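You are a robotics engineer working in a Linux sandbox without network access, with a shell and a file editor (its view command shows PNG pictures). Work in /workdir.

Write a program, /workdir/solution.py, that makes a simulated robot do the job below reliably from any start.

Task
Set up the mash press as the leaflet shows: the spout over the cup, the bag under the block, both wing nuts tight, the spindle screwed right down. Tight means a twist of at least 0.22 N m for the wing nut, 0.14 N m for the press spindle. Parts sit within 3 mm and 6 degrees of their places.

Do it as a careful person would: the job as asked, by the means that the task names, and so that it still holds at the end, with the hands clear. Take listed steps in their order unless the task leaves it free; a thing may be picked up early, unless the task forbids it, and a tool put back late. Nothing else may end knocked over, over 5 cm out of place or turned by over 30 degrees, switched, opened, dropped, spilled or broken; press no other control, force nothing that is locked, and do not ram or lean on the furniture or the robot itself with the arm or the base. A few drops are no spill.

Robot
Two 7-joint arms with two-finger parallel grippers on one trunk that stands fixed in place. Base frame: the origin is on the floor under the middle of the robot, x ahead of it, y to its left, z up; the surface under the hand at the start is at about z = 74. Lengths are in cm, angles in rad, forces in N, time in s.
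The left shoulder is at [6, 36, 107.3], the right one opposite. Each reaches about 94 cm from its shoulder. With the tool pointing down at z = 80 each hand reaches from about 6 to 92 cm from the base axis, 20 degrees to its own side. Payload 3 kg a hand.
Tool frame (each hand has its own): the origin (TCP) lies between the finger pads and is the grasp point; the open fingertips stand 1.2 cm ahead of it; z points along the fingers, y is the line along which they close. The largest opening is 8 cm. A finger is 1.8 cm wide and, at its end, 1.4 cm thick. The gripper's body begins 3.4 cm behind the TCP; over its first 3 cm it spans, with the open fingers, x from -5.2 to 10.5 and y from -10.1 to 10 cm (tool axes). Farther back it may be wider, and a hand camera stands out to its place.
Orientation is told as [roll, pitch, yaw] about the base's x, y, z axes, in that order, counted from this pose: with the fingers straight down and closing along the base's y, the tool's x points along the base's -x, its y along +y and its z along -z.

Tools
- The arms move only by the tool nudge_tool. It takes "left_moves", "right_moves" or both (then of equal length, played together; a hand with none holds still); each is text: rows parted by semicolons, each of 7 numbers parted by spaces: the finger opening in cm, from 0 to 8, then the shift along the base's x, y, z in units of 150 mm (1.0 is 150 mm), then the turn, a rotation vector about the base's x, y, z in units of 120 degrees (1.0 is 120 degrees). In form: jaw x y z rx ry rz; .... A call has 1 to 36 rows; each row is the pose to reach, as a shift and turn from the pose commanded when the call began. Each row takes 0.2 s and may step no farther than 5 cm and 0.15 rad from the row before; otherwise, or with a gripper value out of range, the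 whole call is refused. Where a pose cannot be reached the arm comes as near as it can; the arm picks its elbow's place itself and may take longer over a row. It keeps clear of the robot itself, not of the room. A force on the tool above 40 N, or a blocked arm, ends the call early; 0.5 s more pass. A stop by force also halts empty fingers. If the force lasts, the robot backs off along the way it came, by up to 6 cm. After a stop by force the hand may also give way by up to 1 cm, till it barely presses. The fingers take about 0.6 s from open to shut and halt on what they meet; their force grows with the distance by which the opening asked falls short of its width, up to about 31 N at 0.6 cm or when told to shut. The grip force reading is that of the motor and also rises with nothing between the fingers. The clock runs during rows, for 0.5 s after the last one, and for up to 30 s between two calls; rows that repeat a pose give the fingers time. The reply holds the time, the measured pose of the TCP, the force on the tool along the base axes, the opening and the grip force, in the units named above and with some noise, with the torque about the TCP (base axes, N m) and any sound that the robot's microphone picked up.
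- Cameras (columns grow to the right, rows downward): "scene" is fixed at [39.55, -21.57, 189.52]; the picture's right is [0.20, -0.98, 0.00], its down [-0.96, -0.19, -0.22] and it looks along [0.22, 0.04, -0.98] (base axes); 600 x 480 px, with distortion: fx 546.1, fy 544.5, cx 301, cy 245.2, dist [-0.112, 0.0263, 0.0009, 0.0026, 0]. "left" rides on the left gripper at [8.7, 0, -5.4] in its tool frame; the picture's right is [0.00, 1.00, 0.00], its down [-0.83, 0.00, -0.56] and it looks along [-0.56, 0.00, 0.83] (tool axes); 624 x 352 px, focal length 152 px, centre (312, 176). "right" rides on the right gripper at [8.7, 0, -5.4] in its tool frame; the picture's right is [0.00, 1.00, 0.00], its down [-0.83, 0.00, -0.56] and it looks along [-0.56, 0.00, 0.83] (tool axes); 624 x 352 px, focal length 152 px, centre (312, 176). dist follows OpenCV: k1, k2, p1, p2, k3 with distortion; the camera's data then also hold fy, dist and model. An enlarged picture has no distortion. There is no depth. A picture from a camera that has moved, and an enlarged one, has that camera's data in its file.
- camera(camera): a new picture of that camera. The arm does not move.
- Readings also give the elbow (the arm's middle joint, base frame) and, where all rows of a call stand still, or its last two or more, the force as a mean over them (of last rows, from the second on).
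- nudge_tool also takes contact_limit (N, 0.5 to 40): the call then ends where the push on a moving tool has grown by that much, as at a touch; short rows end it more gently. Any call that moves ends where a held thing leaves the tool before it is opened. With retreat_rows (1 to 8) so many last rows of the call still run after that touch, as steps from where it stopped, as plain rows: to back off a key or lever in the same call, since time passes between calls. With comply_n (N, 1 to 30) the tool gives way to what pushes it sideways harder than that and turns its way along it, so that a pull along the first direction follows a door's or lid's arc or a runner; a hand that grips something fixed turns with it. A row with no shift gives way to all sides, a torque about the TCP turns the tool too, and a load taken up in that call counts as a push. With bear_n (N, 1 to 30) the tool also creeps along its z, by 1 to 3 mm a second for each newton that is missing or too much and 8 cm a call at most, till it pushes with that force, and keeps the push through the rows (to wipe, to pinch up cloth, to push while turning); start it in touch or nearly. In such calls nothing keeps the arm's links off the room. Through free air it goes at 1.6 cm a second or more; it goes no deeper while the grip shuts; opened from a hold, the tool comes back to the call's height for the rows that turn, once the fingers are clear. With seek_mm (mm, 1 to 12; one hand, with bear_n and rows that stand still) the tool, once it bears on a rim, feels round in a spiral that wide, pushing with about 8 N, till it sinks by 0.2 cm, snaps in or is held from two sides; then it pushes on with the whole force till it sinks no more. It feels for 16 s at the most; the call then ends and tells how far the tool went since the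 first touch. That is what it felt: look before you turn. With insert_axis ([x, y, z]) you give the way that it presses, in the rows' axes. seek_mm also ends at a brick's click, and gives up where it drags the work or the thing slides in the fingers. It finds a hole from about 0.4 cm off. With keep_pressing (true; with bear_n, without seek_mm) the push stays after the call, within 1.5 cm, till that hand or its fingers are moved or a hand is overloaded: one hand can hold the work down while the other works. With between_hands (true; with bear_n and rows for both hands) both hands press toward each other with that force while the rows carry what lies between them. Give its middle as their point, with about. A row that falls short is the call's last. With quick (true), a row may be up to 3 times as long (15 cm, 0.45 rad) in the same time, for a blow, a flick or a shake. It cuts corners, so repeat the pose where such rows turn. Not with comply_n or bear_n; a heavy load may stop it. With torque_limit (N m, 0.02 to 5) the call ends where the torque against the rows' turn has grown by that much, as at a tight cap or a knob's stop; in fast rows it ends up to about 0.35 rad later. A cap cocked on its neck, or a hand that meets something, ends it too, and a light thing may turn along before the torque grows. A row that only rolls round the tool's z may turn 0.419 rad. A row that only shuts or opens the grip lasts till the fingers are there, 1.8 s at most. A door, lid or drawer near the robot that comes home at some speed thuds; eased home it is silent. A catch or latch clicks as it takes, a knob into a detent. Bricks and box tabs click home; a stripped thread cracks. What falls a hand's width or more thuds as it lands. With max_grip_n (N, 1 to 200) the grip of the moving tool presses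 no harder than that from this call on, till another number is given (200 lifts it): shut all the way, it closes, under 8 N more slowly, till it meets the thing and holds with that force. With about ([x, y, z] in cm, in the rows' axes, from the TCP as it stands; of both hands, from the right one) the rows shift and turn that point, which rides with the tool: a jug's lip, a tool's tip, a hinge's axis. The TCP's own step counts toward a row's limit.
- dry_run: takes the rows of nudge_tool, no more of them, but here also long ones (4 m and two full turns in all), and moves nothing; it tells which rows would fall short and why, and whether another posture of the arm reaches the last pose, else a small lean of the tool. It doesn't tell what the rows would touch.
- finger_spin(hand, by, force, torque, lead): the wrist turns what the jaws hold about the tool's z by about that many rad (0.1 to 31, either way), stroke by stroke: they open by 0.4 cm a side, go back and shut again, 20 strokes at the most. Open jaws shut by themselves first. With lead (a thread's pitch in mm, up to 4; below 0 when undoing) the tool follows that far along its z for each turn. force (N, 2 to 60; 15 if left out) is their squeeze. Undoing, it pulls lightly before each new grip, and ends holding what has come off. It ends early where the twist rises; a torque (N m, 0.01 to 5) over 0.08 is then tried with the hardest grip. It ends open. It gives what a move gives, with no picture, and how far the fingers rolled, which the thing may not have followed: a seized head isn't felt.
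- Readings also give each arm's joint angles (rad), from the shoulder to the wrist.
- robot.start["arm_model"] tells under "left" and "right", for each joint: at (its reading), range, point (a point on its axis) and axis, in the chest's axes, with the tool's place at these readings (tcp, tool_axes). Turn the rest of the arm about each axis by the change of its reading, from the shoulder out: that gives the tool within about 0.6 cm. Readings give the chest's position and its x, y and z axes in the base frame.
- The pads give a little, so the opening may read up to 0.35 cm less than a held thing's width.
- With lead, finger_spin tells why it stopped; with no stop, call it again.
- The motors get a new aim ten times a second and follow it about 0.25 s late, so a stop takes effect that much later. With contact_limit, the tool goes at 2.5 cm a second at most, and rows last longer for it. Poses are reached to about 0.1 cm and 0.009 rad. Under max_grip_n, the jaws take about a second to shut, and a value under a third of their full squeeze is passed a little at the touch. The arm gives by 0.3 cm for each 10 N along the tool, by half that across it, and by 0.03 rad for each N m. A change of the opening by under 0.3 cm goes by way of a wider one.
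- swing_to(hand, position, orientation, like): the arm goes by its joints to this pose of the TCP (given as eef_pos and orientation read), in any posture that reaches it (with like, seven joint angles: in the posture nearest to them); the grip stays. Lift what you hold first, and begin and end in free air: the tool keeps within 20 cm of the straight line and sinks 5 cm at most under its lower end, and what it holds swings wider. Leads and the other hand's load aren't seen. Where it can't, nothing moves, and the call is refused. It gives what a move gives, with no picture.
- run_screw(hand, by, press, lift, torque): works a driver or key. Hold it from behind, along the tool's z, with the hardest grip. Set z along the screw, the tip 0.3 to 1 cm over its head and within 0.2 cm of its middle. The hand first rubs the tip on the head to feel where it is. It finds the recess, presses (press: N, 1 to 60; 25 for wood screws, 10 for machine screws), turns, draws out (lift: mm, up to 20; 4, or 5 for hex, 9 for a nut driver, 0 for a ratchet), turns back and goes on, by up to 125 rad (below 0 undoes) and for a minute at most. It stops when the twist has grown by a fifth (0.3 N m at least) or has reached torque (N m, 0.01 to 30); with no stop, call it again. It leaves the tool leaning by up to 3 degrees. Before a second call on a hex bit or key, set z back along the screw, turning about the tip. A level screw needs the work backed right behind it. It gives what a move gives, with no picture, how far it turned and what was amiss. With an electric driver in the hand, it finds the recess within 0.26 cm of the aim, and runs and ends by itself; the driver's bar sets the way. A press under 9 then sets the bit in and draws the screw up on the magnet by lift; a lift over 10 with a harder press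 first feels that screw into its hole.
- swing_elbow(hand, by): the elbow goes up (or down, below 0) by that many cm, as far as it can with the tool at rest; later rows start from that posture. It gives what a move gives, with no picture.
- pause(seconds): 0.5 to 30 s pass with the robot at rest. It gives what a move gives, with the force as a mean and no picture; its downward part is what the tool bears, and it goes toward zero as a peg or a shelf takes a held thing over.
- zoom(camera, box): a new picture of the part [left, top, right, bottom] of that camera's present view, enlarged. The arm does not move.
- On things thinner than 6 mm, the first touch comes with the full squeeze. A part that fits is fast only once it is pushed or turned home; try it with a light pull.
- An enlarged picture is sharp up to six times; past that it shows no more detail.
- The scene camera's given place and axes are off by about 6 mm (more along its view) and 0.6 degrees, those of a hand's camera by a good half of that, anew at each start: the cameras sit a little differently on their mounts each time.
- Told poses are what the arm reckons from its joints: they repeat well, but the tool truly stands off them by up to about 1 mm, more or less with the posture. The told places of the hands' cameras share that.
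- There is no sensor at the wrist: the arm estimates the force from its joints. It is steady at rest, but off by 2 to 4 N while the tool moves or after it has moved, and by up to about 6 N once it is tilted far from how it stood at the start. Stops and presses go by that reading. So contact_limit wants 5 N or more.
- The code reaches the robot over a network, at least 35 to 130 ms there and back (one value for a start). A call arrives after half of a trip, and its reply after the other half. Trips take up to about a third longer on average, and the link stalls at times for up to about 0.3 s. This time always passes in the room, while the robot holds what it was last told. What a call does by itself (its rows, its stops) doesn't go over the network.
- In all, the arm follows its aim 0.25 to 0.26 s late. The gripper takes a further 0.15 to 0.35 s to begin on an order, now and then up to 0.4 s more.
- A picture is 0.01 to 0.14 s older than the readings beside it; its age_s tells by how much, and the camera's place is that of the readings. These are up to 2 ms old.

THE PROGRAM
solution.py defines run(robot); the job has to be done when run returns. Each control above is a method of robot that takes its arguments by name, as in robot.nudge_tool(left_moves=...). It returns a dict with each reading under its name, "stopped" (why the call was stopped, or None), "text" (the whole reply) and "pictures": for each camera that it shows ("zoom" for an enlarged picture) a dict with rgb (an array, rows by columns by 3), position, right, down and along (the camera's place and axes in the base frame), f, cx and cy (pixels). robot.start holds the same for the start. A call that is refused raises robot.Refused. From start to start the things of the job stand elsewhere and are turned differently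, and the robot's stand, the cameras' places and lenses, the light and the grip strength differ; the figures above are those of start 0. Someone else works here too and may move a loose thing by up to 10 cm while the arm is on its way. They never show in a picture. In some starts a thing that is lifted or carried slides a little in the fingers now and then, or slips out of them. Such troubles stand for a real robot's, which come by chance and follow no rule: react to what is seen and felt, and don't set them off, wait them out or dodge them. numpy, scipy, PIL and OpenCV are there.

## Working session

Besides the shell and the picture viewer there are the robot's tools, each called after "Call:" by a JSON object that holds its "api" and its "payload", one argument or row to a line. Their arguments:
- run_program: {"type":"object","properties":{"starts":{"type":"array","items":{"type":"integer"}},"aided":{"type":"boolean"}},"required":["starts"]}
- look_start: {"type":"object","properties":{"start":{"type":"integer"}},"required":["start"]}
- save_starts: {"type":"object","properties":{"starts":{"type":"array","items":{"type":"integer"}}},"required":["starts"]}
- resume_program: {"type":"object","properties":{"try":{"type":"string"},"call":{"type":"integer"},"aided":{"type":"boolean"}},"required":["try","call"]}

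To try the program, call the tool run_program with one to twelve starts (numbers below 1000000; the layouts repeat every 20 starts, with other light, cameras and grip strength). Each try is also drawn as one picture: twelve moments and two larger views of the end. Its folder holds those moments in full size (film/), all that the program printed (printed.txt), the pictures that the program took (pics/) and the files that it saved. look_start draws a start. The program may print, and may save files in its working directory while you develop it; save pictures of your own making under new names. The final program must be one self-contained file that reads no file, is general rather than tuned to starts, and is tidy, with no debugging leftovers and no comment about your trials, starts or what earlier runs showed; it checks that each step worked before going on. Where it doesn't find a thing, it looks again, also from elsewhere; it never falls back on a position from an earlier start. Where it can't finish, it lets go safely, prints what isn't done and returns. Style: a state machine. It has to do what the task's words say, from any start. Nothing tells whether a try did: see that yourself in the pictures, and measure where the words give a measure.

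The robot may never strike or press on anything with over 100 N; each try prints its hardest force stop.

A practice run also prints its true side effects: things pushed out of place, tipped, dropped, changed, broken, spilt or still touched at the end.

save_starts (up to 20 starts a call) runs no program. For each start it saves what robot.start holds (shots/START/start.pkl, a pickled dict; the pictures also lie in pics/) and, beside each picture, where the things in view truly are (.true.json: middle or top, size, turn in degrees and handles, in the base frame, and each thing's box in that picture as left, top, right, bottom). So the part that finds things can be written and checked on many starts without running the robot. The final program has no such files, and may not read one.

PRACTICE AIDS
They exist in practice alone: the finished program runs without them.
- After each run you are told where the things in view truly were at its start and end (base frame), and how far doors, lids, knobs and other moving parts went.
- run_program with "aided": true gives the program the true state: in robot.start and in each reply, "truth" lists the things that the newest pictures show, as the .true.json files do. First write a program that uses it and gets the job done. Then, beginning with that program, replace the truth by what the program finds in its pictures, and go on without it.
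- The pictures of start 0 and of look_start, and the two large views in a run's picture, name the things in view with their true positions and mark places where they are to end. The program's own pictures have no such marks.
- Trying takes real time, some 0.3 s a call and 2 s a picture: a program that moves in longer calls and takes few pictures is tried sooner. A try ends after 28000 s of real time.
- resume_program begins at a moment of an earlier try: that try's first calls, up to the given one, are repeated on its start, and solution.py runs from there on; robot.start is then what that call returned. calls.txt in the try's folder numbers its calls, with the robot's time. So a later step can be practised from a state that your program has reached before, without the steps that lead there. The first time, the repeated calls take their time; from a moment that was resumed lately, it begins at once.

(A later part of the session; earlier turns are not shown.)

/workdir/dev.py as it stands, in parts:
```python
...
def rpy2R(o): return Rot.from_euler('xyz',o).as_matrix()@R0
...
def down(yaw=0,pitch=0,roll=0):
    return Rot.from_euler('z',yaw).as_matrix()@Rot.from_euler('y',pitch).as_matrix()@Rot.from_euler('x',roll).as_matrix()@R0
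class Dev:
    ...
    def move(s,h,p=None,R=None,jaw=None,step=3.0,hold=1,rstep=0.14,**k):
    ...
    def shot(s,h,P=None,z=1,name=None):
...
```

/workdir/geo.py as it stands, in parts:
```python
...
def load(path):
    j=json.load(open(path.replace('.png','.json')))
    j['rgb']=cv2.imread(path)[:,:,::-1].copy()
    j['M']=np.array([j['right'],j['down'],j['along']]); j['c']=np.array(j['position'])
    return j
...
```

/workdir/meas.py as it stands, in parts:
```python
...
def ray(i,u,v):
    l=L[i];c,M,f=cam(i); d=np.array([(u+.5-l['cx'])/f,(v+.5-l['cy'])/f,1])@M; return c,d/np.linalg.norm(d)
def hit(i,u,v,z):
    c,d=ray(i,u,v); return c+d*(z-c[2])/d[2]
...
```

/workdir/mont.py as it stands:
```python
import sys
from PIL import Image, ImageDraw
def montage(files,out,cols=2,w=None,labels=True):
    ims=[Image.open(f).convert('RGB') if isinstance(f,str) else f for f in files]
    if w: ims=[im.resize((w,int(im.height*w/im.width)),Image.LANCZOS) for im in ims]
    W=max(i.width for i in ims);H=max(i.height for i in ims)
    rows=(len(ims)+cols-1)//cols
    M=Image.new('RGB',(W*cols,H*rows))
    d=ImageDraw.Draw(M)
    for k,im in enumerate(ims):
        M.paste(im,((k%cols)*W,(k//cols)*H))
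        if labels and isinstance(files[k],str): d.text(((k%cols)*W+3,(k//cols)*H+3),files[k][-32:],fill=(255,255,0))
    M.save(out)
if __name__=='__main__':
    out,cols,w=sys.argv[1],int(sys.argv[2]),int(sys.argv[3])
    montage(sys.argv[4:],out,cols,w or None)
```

View /workdir/tmp/a.png

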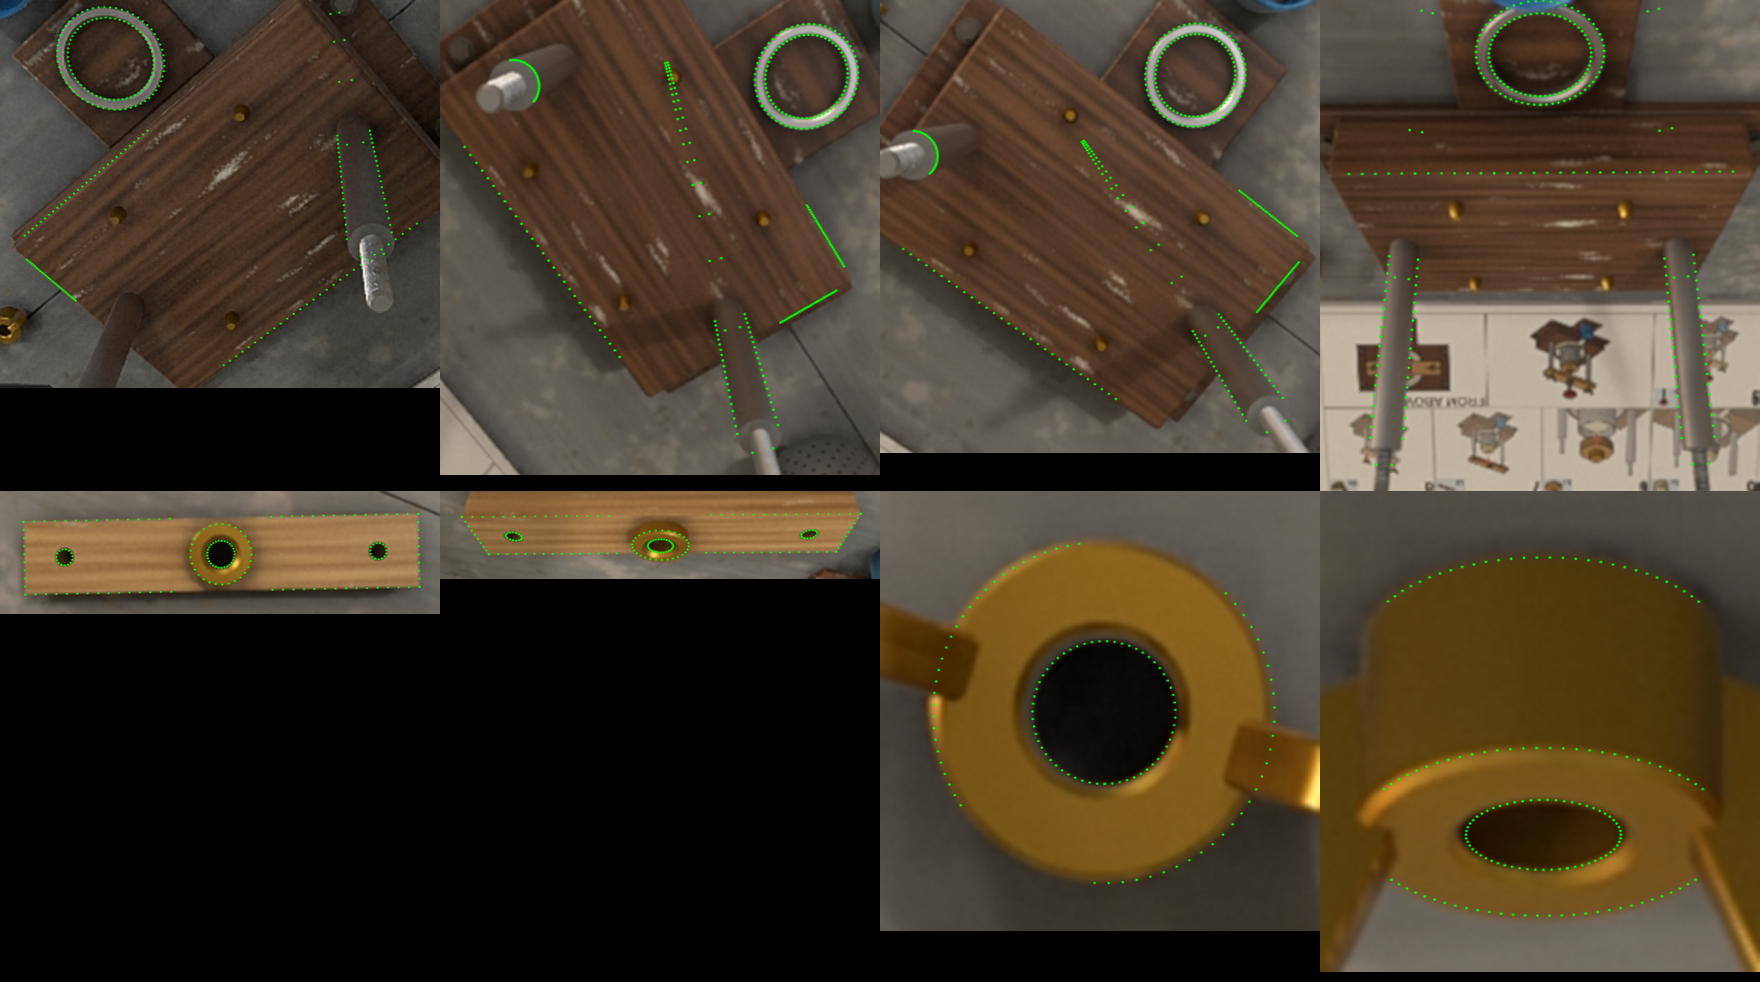

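```bash
cd /workdir
cat > solution.py <<'EOF'
import sys; sys.path.insert(0,'/workdir')
from dev import *
import os
def run(robot):
    d=Dev(robot)
    d.move('right',[50,-14,108],down(0))
    d.move('left',[45,16,112],down(0))
    d.move('left',[50,14,108],down(-1.57,-0.97))
    d.shot('left',[50,-14,114],2.5,'hand')
    d.move('right',[50,-14,108],down(0.785))
    d.shot('left',[50,-14,114],2.5,'hand')
    d.move('right',[50,-14,108],down(1.57))
    d.shot('left',[50,-14,114],2.5,'hand')
    d.shot('left',[50,-14,109],6,'hand')
    d.move('right',[50,-14,108],down(1.57),jaw=0,hold=5)
    d.shot('left',[50,-14,109],6,'hand')
    d.shot('right',None,1,'hand')
    d.move('right',[50,-14,108],down(0),jaw=8)
    d.move('right',[50,-14,108],down(-1.57))
    d.shot('left',[50,-14,114],2.5,'hand')
    d.move('right',[50,-14,108],down(0))
    d.move('right',[50,-10,102],down(0,0,1.57))
    d.shot('left',[50,-14,102],2.5,'hand')
    d.move('right',[50,-14,108],down(0))
    d.move('left',[45,16,112],down(0))
    d.move('left',[70,25,100],down(-0.6,-0.4))
    d.shot('left',None,1,'leaflet')
    d.move('right',[70,-45,100],down(0,-0.3))
    d.shot('right',None,1,'leaflet')
EOF
```

```text
(no output)
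```

Call:
{"api": "run_program", "payload": {
  "starts": [0],
  "aided": true
}}

```text
start 0: the program ran to its end; ended at 41 s after 24 calls; force stops 0; side effects: none; picture: runs/007_start0/film.png
truly, at the start (base frame, cm): drip cup middle [55.3, -14.2, 75.8], turned -124.0 degrees; drip pan middle [48.5, 3.6, 75.0], turned -102.0 degrees; perforated barrel middle [73.6, 9.4, 77.3], turned -120.0 degrees; cassava mash bag middle [86.4, 17.8, 76.6], turned -116.0 degrees; pressing block middle [80.3, -33.4, 75.8], turned -52.0 degrees; cross beam middle [56.5, -31.0, 75.4], turned -66.0 degrees; wing nut middle [69.5, -30.9, 75.2], turned -88.0 degrees; wing nut middle [64.6, -44.7, 75.2], turned 72.0 degrees; press spindle middle [92.8, -42.0, 75.5], turned 46.0 degrees
truly, at the end (base frame, cm): drip cup middle [55.3, -14.2, 75.8], turned -124.0 degrees; drip pan middle [48.5, 3.6, 75.0], turned -102.0 degrees; perforated barrel middle [73.6, 9.4, 77.3], turned -120.0 degrees; cassava mash bag middle [86.4, 17.8, 76.6], turned -116.0 degrees; pressing block middle [80.3, -33.4, 75.8], turned -52.0 degrees; cross beam middle [56.5, -31.0, 75.4], turned -66.0 degrees; wing nut middle [69.5, -30.9, 75.2], turned -88.0 degrees; wing nut middle [64.6, -44.7, 75.2], turned 72.0 degrees; press spindle middle [92.8, -42.0, 75.5], turned 46.0 degrees; spindle holder middle [78.1, -43.5, 75.8], turned -90.0 degrees; new millstone middle [64.6, -57.5, 76.5], turned -80.0 degrees; cracked millstone middle [79.1, -57.5, 76.5], turned -90.0 degrees; thumb nut middle [58.1, -67.5, 74.8], turned 90.0 degrees
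.94] err=[-0.08 -0.06 -0.06] rerr=[0. 0. 0.] F=[-0.1, 0.7, -1.5] T=[-0.13, 0.11, 0.02] w=8.0 g=0.1 stop=None pics=[]
left t=4.6 rt=1.8 p=[ 44.97  15.97 112.02] err=[-0.03 -0.03  0.02] rerr=[0.    0.    0.002] F=[-0.2, 0.4, 0.8] T=[-0.14, 0.18, 0.06] w=8.0 g=0.1 stop=None pics=[]
left t=8.0 rt=3.3 p=[ 50.07  13.97 108.02] err=[ 0.07 -0.03  0.02] rerr=[ 0.001 -0.008  0.001] F=[3.0, -0.3, 0.7] T=[-0.03, 0.38, -0.2] w=8.0 g=0.1 stop=None pics=[]
zoom (352, 624, 3) 379.8 rt=2.7
right t=10.1 rt=2.2 p=[ 50.05 -14.   108.08] err=[0.05 0.   0.08] rerr=[ 0.001  0.002 -0.003] F=[0.5, -0.2, -0.5] T=[0.08, 0.13, -0.09] w=8.0 g=0.1 stop=None pics=[]
zoom (352, 624, 3) 379.8 rt=1.3
right t=12.2 rt=2.3 p=[ 49.99 -13.99 107.98] err=[-0.01  0.01 -0.02] rerr=[-0.     0.002  0.006] F=[0.3, 1.5, -0.4] T=[-0.17, 0.24, -0.1] w=8.0 g=0.1 stop=None pics=[]
zoom (352, 624, 3) 379.8 rt=0.9
zoom (352, 624, 3) 912.9 rt=1.9
right t=14.2 rt=2.2 p=[ 49.98 -13.98 107.96] err=[-0.02  0.02 -0.04] rerr=[ 0.002 -0.008 -0.006] F=[1.0, -0.5, 0.2] T=[0.08, 0.31, -0.06] w=0.0 g=20.7 stop=None pics=[]
zoom (352, 624, 3) 912.9 rt=1.5
right t=17.6 rt=3.7 p=[ 49.98 -14.03 107.99] err=[-0.02 -0.03 -0.01] rerr=[0.009 0.002 0.003] F=[-0.4, 0.8, 0.3] T=[-0.25, 0.03, 0.0] w=8.0 g=0.1 stop=None pics=[]
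right t=20.8 rt=2.9 p=[ 50.04 -13.94 108.  ] err=[0.04 0.06 0.  ] rerr=[-0.     0.005 -0.001] F=[0.1, 0.4, -0.9] T=[0.04, 0.02, 0.06] w=8.0 g=0.0 stop=None pics=[]
zoom (352, 624, 3) 379.8 rt=1.7
right t=24.1 rt=3.9 p=[ 50.02 -14.02 108.04] err=[ 0.02 -0.02  0.04] rerr=[-0.002  0.002  0.003] F=[1.1, 1.0, -0.2] T=[-0.13, 0.23, -0.13] w=8.0 g=0.0 stop=None pics=[]
right t=27.3 rt=3.5 p=[ 49.97 -10.05 101.98] err=[-0.03 -0.05 -0.02] rerr=[ 0.001  0.002 -0.002] F=[0.5, -4.2, 0.4] T=[-0.11, -0.06, 0.05] w=8.0 g=0.1 stop=None pics=[]
zoom (352, 624, 3) 379.8 rt=1.8
right t=30.6 rt=4.1 p=[ 50.01 -13.97 108.02] err=[0.01 0.03 0.02] rerr=[ 0.003 -0.002 -0.004] F=[0.9, 0.3, -1.3] T=[0.0, -0.04, 0.01] w=8.0 g=0.0 stop=None pics=[]
left t=34.0 rt=4.2 p=[ 44.99  16.02 111.95] err=[-0.01  0.02 -0.05] rerr=[-0.009 -0.003  0.002] F=[2.2, 0.9, -1.1] T=[-0.18, 0.43, 0.26] w=8.0 g=0.2 stop=None pics=[]
left t=36.8 rt=3.6 p=[69.94 25.   99.98] err=[-0.06  0.   -0.02] rerr=[ 0.001  0.002 -0.001] F=[1.2, 0.5, 1.1] T=[-0.17, 0.42, 0.22] w=8.0 g=0.1 stop=None pics=[]
right t=40.5 rt=4.0 p=[ 69.99 -45.03  99.92] err=[-0.01 -0.03 -0.08] rerr=[-0.005  0.006  0.003] F=[1.0, -1.4, -0.2] T=[0.24, 0.19, 0.1] w=8.0 g=0.1 stop=None pics=[]
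```

Call:
{"api": "save_starts", "payload": {
  "starts": [20,21,32,38]
}}

```text
shots/20: start.pkl, pics/000_scene.true.json, pics/000_right.true.json, pics/000_left.true.json
shots/21: start.pkl, pics/000_scene.true.json, pics/000_right.true.json, pics/000_left.true.json
shots/32: start.pkl, pics/000_scene.true.json, pics/000_right.true.json, pics/000_left.true.json
shots/38: start.pkl, pics/000_scene.true.json, pics/000_right.true.json, pics/000_left.true.json
```

```bash
cd /workdir; python3 - <<'EOF'
import pickle,sys,json
sys.path.insert(0,'.')
from mont import *
L=pickle.load(open('runs/007_start0/log.pkl','rb'))
ims=[Image.fromarray(l['rgb']) for l in L]
for i,im in enumerate(ims): ImageDraw.Draw(im).text((3,3),str(i),fill=(255,255,0))
montage(ims,'tmp/a.png',3)
for i in (0,20,1,21,12,32,18,38):
    s=pickle.load(open(f'/workdir/shots/{i}/start.pkl','rb'))
    t=json.load(open(f'/workdir/shots/{i}/pics/000_scene.true.json'))['things']
    print(i,s['left_eef_pos'],s['pictures']['scene']['position'],s['pictures']['left']['f'],' | '.join(f"{x['centre'][:2]} {x['yaw']:.0f}" for x in t))
EOF
```

```text
0 [55.19, 8.95, 117.58] [ 39.55 -21.57 189.52] 152.1 [55.3, -14.2] -124 | [48.5, 3.6] -102 | [73.6, 9.4] -120 | [86.4, 17.8] -116 | [80.3, -33.4] -52 | [56.5, -31.0] -66 | [69.5, -30.9] -88 | [64.6, -44.7] 72 | [92.8, -42.0] 46
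20 [40.61, 6.05, 108.71] [ 38.49   7.99 187.26] 152.1 [55.3, -14.2] -124 | [48.5, 3.6] -102 | [73.6, 9.4] -120 | [86.4, 17.8] -116 | [80.3, -33.4] -52 | [56.5, -31.0] -66 | [69.5, -30.9] -88 | [64.6, -44.7] 72 | [92.8, -42.0] 46
1 [40.93, 3.19, 111.18] [ 31.6   -3.48 186.74] 152.1 [53.7, -6.7] -125 | [57.1, 9.5] 88 | [77.3, -3.8] -83 | [76.3, 6.2] -91 | [70.5, -39.2] 10 | [45.0, -40.4] 20 | [50.3, -27.4] -40 | [49.7, -50.2] 173 | [84.7, -48.9] 81
21 [60.28, 0.82, 117.63] [ -13.62 -112.23  219.06] 152.1 [53.7, -6.7] -125 | [57.1, 9.5] 88 | [77.3, -3.8] -83 | [76.3, 6.2] -91 | [70.5, -39.2] 10 | [45.0, -40.4] 20 | [50.3, -27.4] -40 | [49.7, -50.2] 173 | [84.7, -48.9] 81 | [59.6, -62.5] -80 | [73.1, -48.5] -90 | [53.1, -72.5] 90
12 [40.86, 4.05, 108.72] [ 32.64  -7.26 189.33] 152.1 [56.9, -8.4] 42 | [60.7, 6.6] -24 | [79.8, 11.8] 61 | [69.4, 21.8] -129 | [83.4, -30.4] -104 | [42.7, -26.4] 61 | [69.4, -38.3] 166 | [68.5, -45.4] 5 | [93.5, -45.2] -174
32 [58.91, 2.49, 109.12] [ 26.85 -49.9  218.71] 152.1 [56.9, -8.4] 42 | [60.7, 6.6] -24 | [79.8, 11.8] 61 | [69.4, 21.8] -129 | [83.4, -30.4] -104 | [42.7, -26.4] 61 | [69.4, -38.3] 166 | [68.5, -45.4] 5 | [93.5, -45.2] -174
18 [48.36, 3.66, 112.59] [ 38.77  64.36 154.05] 152.1 [58.0, 2.8] -140 | [61.0, 18.4] 33 | [75.8, 7.0] 116 | [88.1, 15.5] -72 | [81.1, -30.3] 12 | [52.3, -12.0] -56 | [62.0, -34.8] -154 | [58.8, -40.7] -94 | [93.8, -42.2] -43 | [64.6, -57.5] -80 | [58.1, -67.5] 90 | [78.0, -43.5] -90
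38 [59.65, 3.96, 107.79] [ 41.26 -27.62 189.87] 152.1 [58.0, 2.8] -140 | [61.0, 18.5] 33 | [75.8, 7.0] 116 | [88.1, 15.5] -72 | [81.1, -30.3] 12 | [52.3, -12.0] -56 | [62.1, -34.7] -154 | [58.8, -40.7] -94 | [93.8, -42.2] -43 | [64.6, -57.5] -80
```

View /workdir/tmp/a.png

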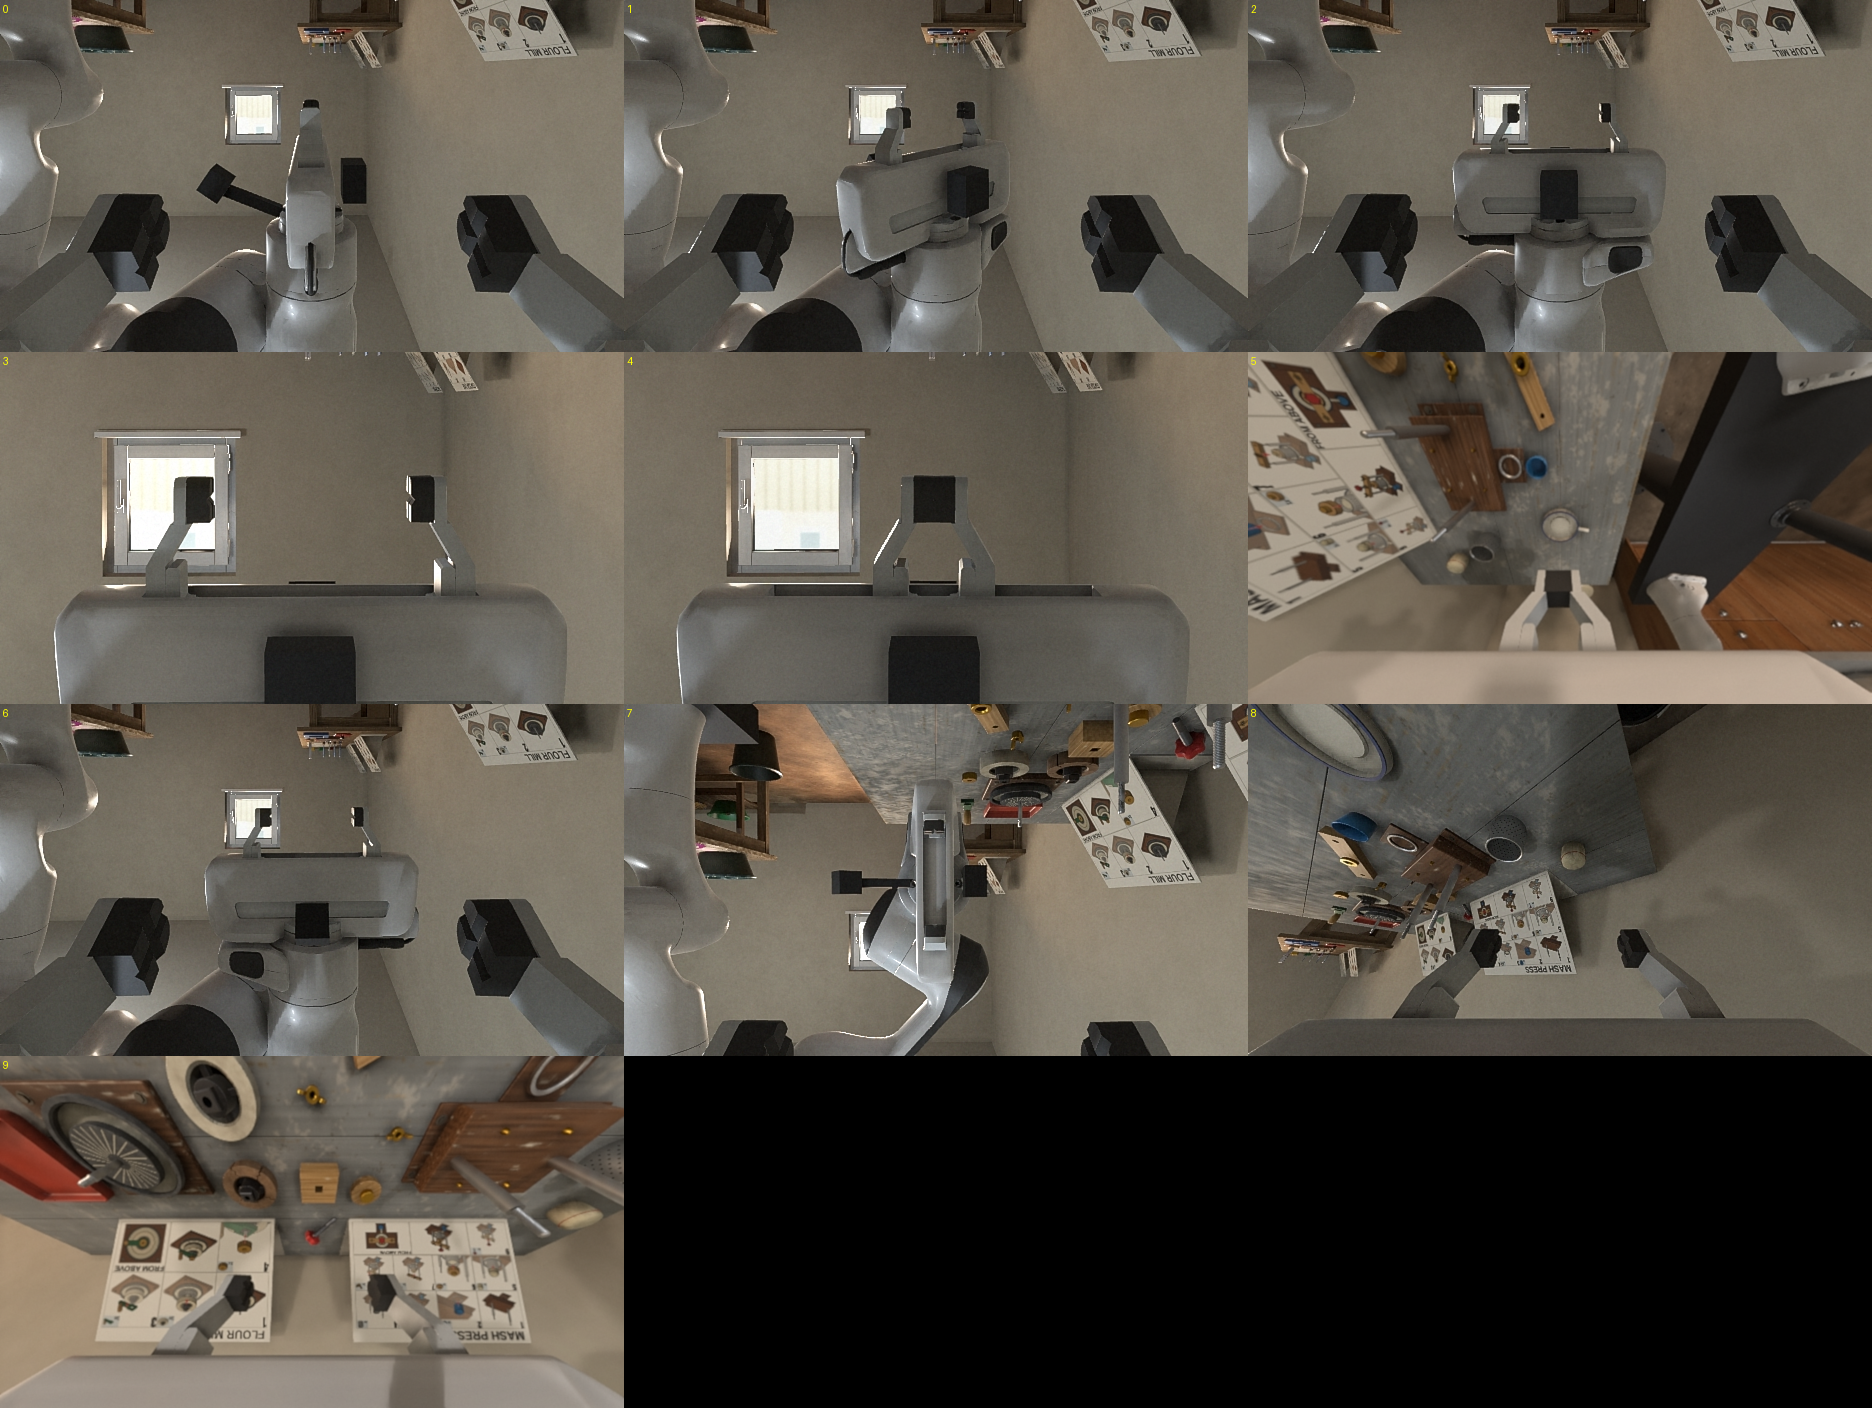

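```bash
cd /workdir; cat > m3.py <<'EOF'
import meas,pickle
from meas import *
meas.L[:]=pickle.load(open('runs/007_start0/log.pkl','rb'))
def on(i,u,v,y=-14):
    u-= (i%3)*624; v-=(i//3)*352
    c,d=ray(i,u,v); p=c+d*(y-c[1])/d[1]; return np.round([p[0]-50,p[2]-108],1)
print('side (base dx, up)')
for n,u,v,y in [('tip',303,100,-9),('tip',319,100,-9),('fing root',298,130,-8),('fing root',324,130,-8),('body',288,172,-6),('body',333,172,-6),('body top',286,260,-4.5),('body top',334,260,-4.5),('box',342,158,-14),('box',366,158,-12.5),('box',366,203,-12.5),('cam',215,163,-14),('cam',196,187,-12.7),('cam',217,203,-12.7),('cam',236,180,-12.7),('stalk',283,210,-14),('flange',266,260,-14),('flange',357,260,-14),('plug',311,295,-6)]:
    print(n,on(0,u,v,y))
print('front')
for n,i,u,v,y in [('tip',3,174,477,-13.1),('tip',3,213,477,-13.1),('pad end',3,188,522,-13.1),('knee',3,173,522,-13.1),('knee2',3,146,570,-13),('root',3,146,595,-13),('root in',3,187,562,-14),('body',3,80,592,-12.5),('body',3,55,630,-12),('body',3,566,630,-12),('box',3,265,640,-8.8),('box',3,355,640,-8.8),('closed',4,902,477,-13.1),('closed',4,967,477,-13.1),('closed',4,874,570,-13),('closed',4,994,570,-13),('closed inner',4,908,562,-14),('body top',2,1455,232,-12),('plug',2,1460,242,-14),('link7 knob',2,1652,275,-11),('link7 knob',2,1652,240,-11)]:
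    print(n,on(i,u,v,y))
for n,u,v in [('mash bottom',350,1219),('mash bottom',507,1218),('mill bottom',274,1219),('mill bottom',119,1219)]:
    print(n,np.round(hit(9,u,v-1056,74),1))
c,d=ray(9,349,1340-1056); print(c+d*(100.5-c[2])/d[2]); c,d=ray(9,531,1341-1056); print(c+d*(100.5-c[2])/d[2])
c,d=ray(9,271,1341-1056); print(c+d*(100.5-c[2])/d[2]); c,d=ray(9,96,1341-1056); print(c+d*(100.5-c[2])/d[2])
EOF
python3 m3.py
```

```text
side (base dx, up)
tip [-0.7 -1.9]
tip [ 0.6 -1.9]
fing root [-1.1  0.5]
fing root [1.  0.5]
body [-1.8  3.4]
body [1.6 3.4]
body top [-1.9  9.3]
body top [1.6 9.4]
box [2.9 4.1]
box [5.1 3.8]
box [5. 8.]
cam [-9.4  4.6]
cam [-10.9   6.5]
cam [-8.9  8. ]
cam [-7.1  5.8]
stalk [-2.8  9.2]
flange [-4.5 14. ]
flange [ 4.4 14.1]
plug [-0.1 12.8]
front
tip [-5.5 -1.3]
tip [-3.9 -1.3]
pad end [-4.9  0.4]
knee [-5.5  0.4]
knee2 [-6.6  2.3]
root [-6.6  3.3]
root in [-5.1  2.2]
body [-9.   3.1]
body [-9.9  4.4]
body [9.7 4.5]
box [-1.6  4. ]
box [1.5 4. ]
closed [-1.3 -1.3]
closed [ 1.2 -1.3]
closed [-2.5  2.3]
closed [2.3 2.4]
closed inner [-1.1  2.2]
body top [-9.7 10.4]
plug [-9.7 12.2]
link7 knob [ 8.2 13.9]
link7 knob [ 8.2 10.8]
mash bottom [ 90.6 -34.7  74. ]
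mash bottom [90.3  7.5 74. ]
mill bottom [ 90.5 -55.4  74. ]
mill bottom [ 90.3 -98.1  74. ]
[ 97.97277606 -37.53337816 100.5       ]
[ 98.78326364  -0.284968   100.5       ]
[102.37895497 -54.28345019 100.5       ]
[105.2552192  -97.47789841 100.5       ]
```

```bash
cd /workdir
cat > m4.py <<'EOF'
import meas,pickle
from meas import *
meas.L[:]=pickle.load(open('runs/007_start0/log.pkl','rb'))
for (u,v,y) in [(531,1341,7.4),(96,1341,-98.1)]:
    c,d=ray(9,u,v-1056); print(c+d*(y-c[1])/d[1])
s=pickle.load(open('shots/0/start.pkl','rb')); print(s.keys())
def fk(m,q):
    R=np.eye(3);t=np.zeros(3);ax=[];pt=[]
    for a,p,dq in zip(np.array(m['axis']),np.array(m['point']),np.array(q)-m['at']):
        ax.append(R@a);pt.append(R@p+t)
        Q=Rot.from_rotvec(a/np.linalg.norm(a)*dq).as_matrix(); t=R@(p-Q@p)+t; R=R@Q
    return R@m['tcp']+t+[0,0,107.3],R@np.array(m['tool_axes']).T,np.array(ax),np.array(pt)+[0,0,107.3]
for l in pickle.load(open('runs/006_start0/log.pkl','rb')):
    p,R,_,pt=fk(s['arm_model'][l['hand']],l['q'])
    M=np.array([l['right'],l['down'],l['along']])
    print(l['hand'][0],np.round(l['tcp'],0),np.round(l['q'],2),np.round(p-l['tcp'],2),np.round(Rot.from_matrix(R@l['R'].T).as_rotvec(),3),np.round((l['position']-l['tcp'])@l['R'],2),np.round((M@l['R'])[2],4))
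EOF
python3 m4.py
```

```text
[105.43861436   7.4        100.14236002]
[105.78731682 -98.1        100.47551526]
dict_keys(['stopped', 'text', 'time', 'left_eef_pos', 'left_orientation', 'left_ft_force', 'left_ft_torque', 'left_gripper_width', 'left_grasp_force', 'left_joint angles', 'left_elbow', 'right_eef_pos', 'right_orientation', 'right_ft_force', 'right_ft_torque', 'right_gripper_width', 'right_grasp_force', 'right_joint angles', 'right_elbow', 'chest position', 'chest axes', 'pictures', 'arm_model'])
l [53. 12. 96.] [0.31 0.39 0.09 1.78 0.19 1.52 0.34] [-0.01 -0.1   0.02] [-0.    -0.001 -0.001] [ 8.71 -0.01 -5.35] [-5.634e-01  7.000e-04  8.262e-01]
l [38. 12. 96.] [ 0.43 -0.29  0.22  2.69  0.1   0.74  0.58] [-0.03 -0.   -0.01] [ 0.001  0.001 -0.001] [ 8.66 -0.01 -5.41] [-5.625e-01 -2.000e-04  8.268e-01]
l [51. 18. 98.] [ 0.38  0.02  0.07  2.28 -0.28  1.03 -0.78] [ 0.01 -0.04 -0.01] [ 0.001 -0.     0.   ] [ 8.63 -0.   -5.37] [-0.5611  0.0015  0.8276]
l [57. 16. 98.] [ 0.34  0.08  0.09  2.27 -0.44  0.69 -1.75] [ 0.04 -0.02 -0.  ] [-0.    -0.001 -0.   ] [ 8.68  0.01 -5.34] [-5.614e-01 -6.000e-04  8.275e-01]
l [43. 18. 96.] [ 0.36 -0.24  0.23  2.69 -0.7   0.7  -0.33] [-0.02 -0.   -0.02] [0.001 0.001 0.   ] [ 8.64  0.02 -5.4 ] [-0.5614 -0.001   0.8275]
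l [45. 20. 96.] [ 0.27 -0.1  -0.04  2.49  0.55  1.02 -0.06] [-0.    0.04 -0.04] [0.001 0.001 0.001] [ 8.67 -0.04 -5.37] [-0.5627  0.0011  0.8267]
l [50.  6. 98.] [0.39 0.06 0.15 2.28 0.4  0.8  1.45] [-0.03 -0.04 -0.01] [-0.001 -0.     0.002] [ 8.66  0.03 -5.38] [-0.5628 -0.0019  0.8266]
l [54.  4. 86.] [0.35 0.67 0.18 1.65 0.18 1.36 0.44] [-0.07 -0.1   0.02] [ 0.    -0.    -0.002] [ 8.69 -0.03 -5.36] [-0.5642  0.0014  0.8257]
l [47.  4. 86.] [ 0.54  0.27  0.12  2.33 -0.06  0.54  0.7 ] [ 0.05  0.04 -0.01] [ 0.001 -0.     0.001] [ 8.66  0.02 -5.37] [-5.625e-01 -6.000e-04  8.268e-01]
l [49. 14. 86.] [-0.44  0.27  0.85  2.52  0.55  0.34 -1.7 ] [ 0.01 -0.02  0.02] [-0.    -0.001 -0.001] [ 8.63 -0.01 -5.36] [-5.622e-01  3.000e-04  8.269e-01]
l [65.  9. 88.] [ 0.17  0.48  0.24  2.05 -0.77  0.35  1.05] [-0.07 -0.04 -0.07] [ 0.001  0.001 -0.001] [ 8.68 -0.01 -5.42] [-0.5643 -0.0016  0.8255]
l [74. 11. 98.] [ 0.19  1.06  0.45  0.65 -0.41  1.81 -0.04] [ 0.02 -0.01  0.04] [-0.    -0.     0.001] [ 8.66 -0.01 -5.39] [-0.5626  0.0012  0.8267]
l [75. 12. 98.] [ 0.25  1.15  0.37  0.47 -0.36  1.87 -0.09] [-0.01 -0.    0.06] [ 0.002 -0.002  0.001] [ 8.69 -0.01 -5.35] [-0.5636  0.0012  0.826 ]
l [78. 18. 87.] [ 0.14  0.7   0.1   1.74 -0.53  0.3   0.68] [ 0.04  0.08 -0.01] [ 0.001 -0.001 -0.   ] [ 8.66  0.   -5.38] [-0.5636 -0.0014  0.8261]
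l [ 68.  -4. 105.] [ 0.5   1.05  0.36  0.48 -0.36  1.85 -0.04] [0.02 0.03 0.09] [-0.    -0.001 -0.   ] [ 8.7  -0.01 -5.4 ] [-5.625e-01  1.000e-04  8.268e-01]
l [ 68.  -4. 105.] [ 0.5   1.05  0.36  0.48 -0.35  1.85 -0.03] [-0.03 -0.03  0.07] [-0.001 -0.     0.001] [ 8.68  0.   -5.39] [-5.632e-01  1.000e-04  8.264e-01]
l [ 52. -14.  86.] [ 0.58  0.64  0.3   1.77 -0.51  0.68  1.19] [-0.07  0.04 -0.05] [0.002 0.003 0.   ] [ 8.69  0.02 -5.43] [-5.626e-01 -5.000e-04  8.268e-01]
r [ 51. -38.  96.] [ 0.    0.21 -0.04  2.05 -0.01  1.48 -0.04] [-0.03 -0.02  0.01] [-0.001  0.001  0.001] [ 8.65 -0.   -5.27] [-5.634e-01  8.000e-04  8.262e-01]
r [ 36. -38.  96.] [-0.02 -0.66 -0.05  2.99 -0.05  0.81 -0.03] [-0.06 -0.03 -0.04] [-0.     0.003 -0.001] [ 8.68  0.   -5.32] [-5.615e-01 -4.000e-04  8.275e-01]
r [ 49. -44.  98.] [ 0.08 -0.18 -0.18  2.53 -0.45  0.86 -1.19] [-0.01 -0.    0.05] [-0.001 -0.001  0.   ] [ 8.64  0.04 -5.3 ] [-0.5622 -0.0023  0.827 ]
r [ 55. -42.  98.] [ 0.18 -0.11 -0.29  2.54 -0.39  0.48 -2.29] [ 0.   -0.05 -0.06] [ 0.001  0.001 -0.003] [ 8.64  0.03 -5.23] [-0.5622 -0.0023  0.827 ]
r [ 41. -44.  96.] [-0.25 -0.52  0.    3.02 -0.88  0.32 -0.91] [-0.03  0.05 -0.05] [-0.001  0.001  0.001] [ 8.62  0.04 -5.3 ] [-5.623e-01 -8.000e-04  8.270e-01]
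r [ 43. -46.  96.] [-0.14 -0.09 -0.24  2.45  0.26  1.21 -0.46] [-0.06 -0.01 -0.04] [-0.    -0.    -0.001] [ 8.69 -0.01 -5.29] [-5.639e-01  1.000e-04  8.258e-01]
r [ 48. -32.  98.] [-0.04 -0.19  0.04  2.53  0.36  0.94  0.96] [ 0.04 -0.08  0.03] [ 0.001 -0.002 -0.002] [ 8.6  -0.01 -5.28] [-5.619e-01 -5.000e-04  8.273e-01]
r [ 60. -29.  89.] [ 0.05  0.58  0.13  1.7  -0.19  1.46 -0.13] [ 0.    0.02 -0.03] [-0.     0.    -0.001] [ 8.62  0.03 -5.25] [-5.633e-01  4.000e-04  8.262e-01]
r [ 49. -34.  86.] [-0.43  0.11  0.64  2.66  1.48  0.   -1.68] [0.03 0.   0.02] [ 0.001 -0.    -0.   ] [ 8.73  0.01 -5.31] [-5.630e-01 -3.000e-04  8.265e-01]
r [ 69. -45.  83.] [-0.08  0.98 -0.06  1.16 -0.01  1.6  -0.13] [-0.02 -0.05 -0.03] [-0.001 -0.     0.   ] [ 8.63 -0.   -5.27] [-5.636e-01  1.000e-04  8.261e-01]
r [ 58. -43.  83.] [ 0.2   0.41 -0.28  2.56  0.05 -0.3   0.22] [ 0.04 -0.06  0.04] [-0.    -0.001 -0.002] [ 8.7  -0.04 -5.28] [-0.5628 -0.0024  0.8266]
r [ 77. -34.  96.] [ 0.12  1.13 -0.14  0.53 -0.04  1.88 -0.32] [ 0.04 -0.09 -0.02] [ 0.002 -0.001 -0.002] [ 8.63 -0.   -5.23] [-5.632e-01  8.000e-04  8.263e-01]
r [ 71. -38.  87.] [-0.22  0.5   0.19  2.04  0.42  0.29 -0.94] [0.02 0.1  0.03] [ 0.001 -0.001 -0.   ] [ 8.69  0.04 -5.28] [-0.5637 -0.001   0.826 ]
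r [ 86. -44.  92.] [-0.07  1.22 -0.07  0.49  0.07  1.43 -0.39] [0.04 0.03 0.08] [-0.    -0.001  0.   ] [ 8.66 -0.01 -5.29] [-0.5623 -0.0009  0.8269]
r [ 87. -37.  91.] [ 0.08  1.07 -0.17  0.82  0.09  1.18  0.67] [ 0.   -0.06 -0.06] [-0.     0.001 -0.002] [ 8.7  -0.   -5.27] [-5.619e-01 -5.000e-04  8.272e-01]
r [ 71. -16. 105.] [ 0.27  0.62  0.12  1.2  -0.24  1.58 -0.59] [-0.03  0.04  0.01] [0.001 0.    0.001] [ 8.65  0.03 -5.26] [-5.636e-01 -8.000e-04  8.261e-01]
r [ 73. -15. 104.] [ 0.32  1.06  0.04  0.45 -0.14  2.03 -0.35] [-0.03  0.03 -0.05] [0.001 0.001 0.001] [ 8.66  0.03 -5.28] [-5.633e-01 -6.000e-04  8.262e-01]
r [ 62. -14.  96.] [ 0.4   0.5  -0.09  1.61  0.16  1.42  0.26] [ 0.05  0.   -0.02] [-0.    -0.001 -0.001] [ 8.66  0.01 -5.28] [-0.5632  0.0013  0.8263]
r [ 54. -14.  95.] [ 0.44  0.06 -0.1   2.46 -1.32  0.19  1.6 ] [0.01 0.06 0.06] [ 0.001 -0.001  0.002] [ 8.75 -0.02 -5.32] [-5.629e-01 -3.000e-04  8.265e-01]
```

```bash
cd /workdir; cat > m5.py <<'EOF'
import pickle,numpy as np
from dev import *
from mont import *
ims=[]
for i in range(12):
    s=pickle.load(open(f'shots/{i}/start.pkl','rb'))
    o=[]
    for h in('left','right'):
        l=s['pictures'][h];R=rpy2R(s[h+'_orientation']);M=np.array([l['right'],l['down'],l['along']])
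        o+=[np.round((l['position']-s[h+'_eef_pos'])@R,2),np.round((M@R)[2],4)]
        ims.append(Image.fromarray(l['rgb']))
    print(i,*o,list(l))
montage(ims,'tmp/a.png',4,468)
EOF
python3 m5.py
```

```text
0 [ 8.67 -0.01 -5.36] [-5.631e-01 -4.000e-04  8.264e-01] [ 8.7  -0.02 -5.27] [-5.628e-01  8.000e-04  8.265e-01] ['position', 'right', 'down', 'along', 'f', 'cx', 'cy', 'age_s', 'rgb']
1 [ 8.67 -0.03 -5.38] [-5.620e-01 -1.000e-04  8.271e-01] [ 8.64 -0.03 -5.28] [-0.5604  0.      0.8282] ['position', 'right', 'down', 'along', 'f', 'cx', 'cy', 'age_s', 'rgb']
2 [ 8.63 -0.02 -5.36] [-5.612e-01  2.000e-04  8.277e-01] [ 8.66 -0.01 -5.27] [-0.5615 -0.0014  0.8276] ['position', 'right', 'down', 'along', 'f', 'cx', 'cy', 'age_s', 'rgb']
3 [ 8.66  0.02 -5.35] [-5.630e-01  6.000e-04  8.265e-01] [ 8.67 -0.   -5.24] [-0.5632  0.0009  0.8264] ['position', 'right', 'down', 'along', 'f', 'cx', 'cy', 'age_s', 'rgb']
4 [ 8.66 -0.01 -5.4 ] [-5.619e-01  5.000e-04  8.272e-01] [ 8.71  0.02 -5.24] [-5.619e-01  3.000e-04  8.272e-01] ['position', 'right', 'down', 'along', 'f', 'cx', 'cy', 'age_s', 'rgb']
5 [ 8.67 -0.02 -5.35] [-5.625e-01 -4.000e-04  8.267e-01] [ 8.71 -0.01 -5.27] [-0.5621 -0.0019  0.8271] ['position', 'right', 'down', 'along', 'f', 'cx', 'cy', 'age_s', 'rgb']
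6 [ 8.65  0.02 -5.37] [-5.618e-01  6.000e-04  8.272e-01] [ 8.63  0.04 -5.28] [-5.619e-01 -3.000e-04  8.272e-01] ['position', 'right', 'down', 'along', 'f', 'cx', 'cy', 'age_s', 'rgb']
7 [ 8.67  0.01 -5.36] [-5.627e-01 -4.000e-04  8.267e-01] [ 8.68 -0.02 -5.27] [-5.622e-01 -7.000e-04  8.270e-01] ['position', 'right', 'down', 'along', 'f', 'cx', 'cy', 'age_s', 'rgb']
8 [ 8.68 -0.02 -5.33] [-0.5644  0.0029  0.8256] [ 8.66  0.   -5.24] [-0.563   0.0025  0.8264] ['position', 'right', 'down', 'along', 'f', 'cx', 'cy', 'age_s', 'rgb']
9 [ 8.65  0.   -5.37] [-5.619e-01  5.000e-04  8.272e-01] [ 8.65 -0.01 -5.26] [-5.617e-01  3.000e-04  8.273e-01] ['position', 'right', 'down', 'along', 'f', 'cx', 'cy', 'age_s', 'rgb']
10 [ 8.67  0.01 -5.36] [-0.563   0.0009  0.8265] [ 8.69 -0.04 -5.25] [-5.635e-01  4.000e-04  8.262e-01] ['position', 'right', 'down', 'along', 'f', 'cx', 'cy', 'age_s', 'rgb']
11 [ 8.65 -0.03 -5.39] [-5.621e-01  6.000e-04  8.271e-01] [ 8.68 -0.05 -5.28] [-5.619e-01  8.000e-04  8.272e-01] ['position', 'right', 'down', 'along', 'f', 'cx', 'cy', 'age_s', 'rgb']
```

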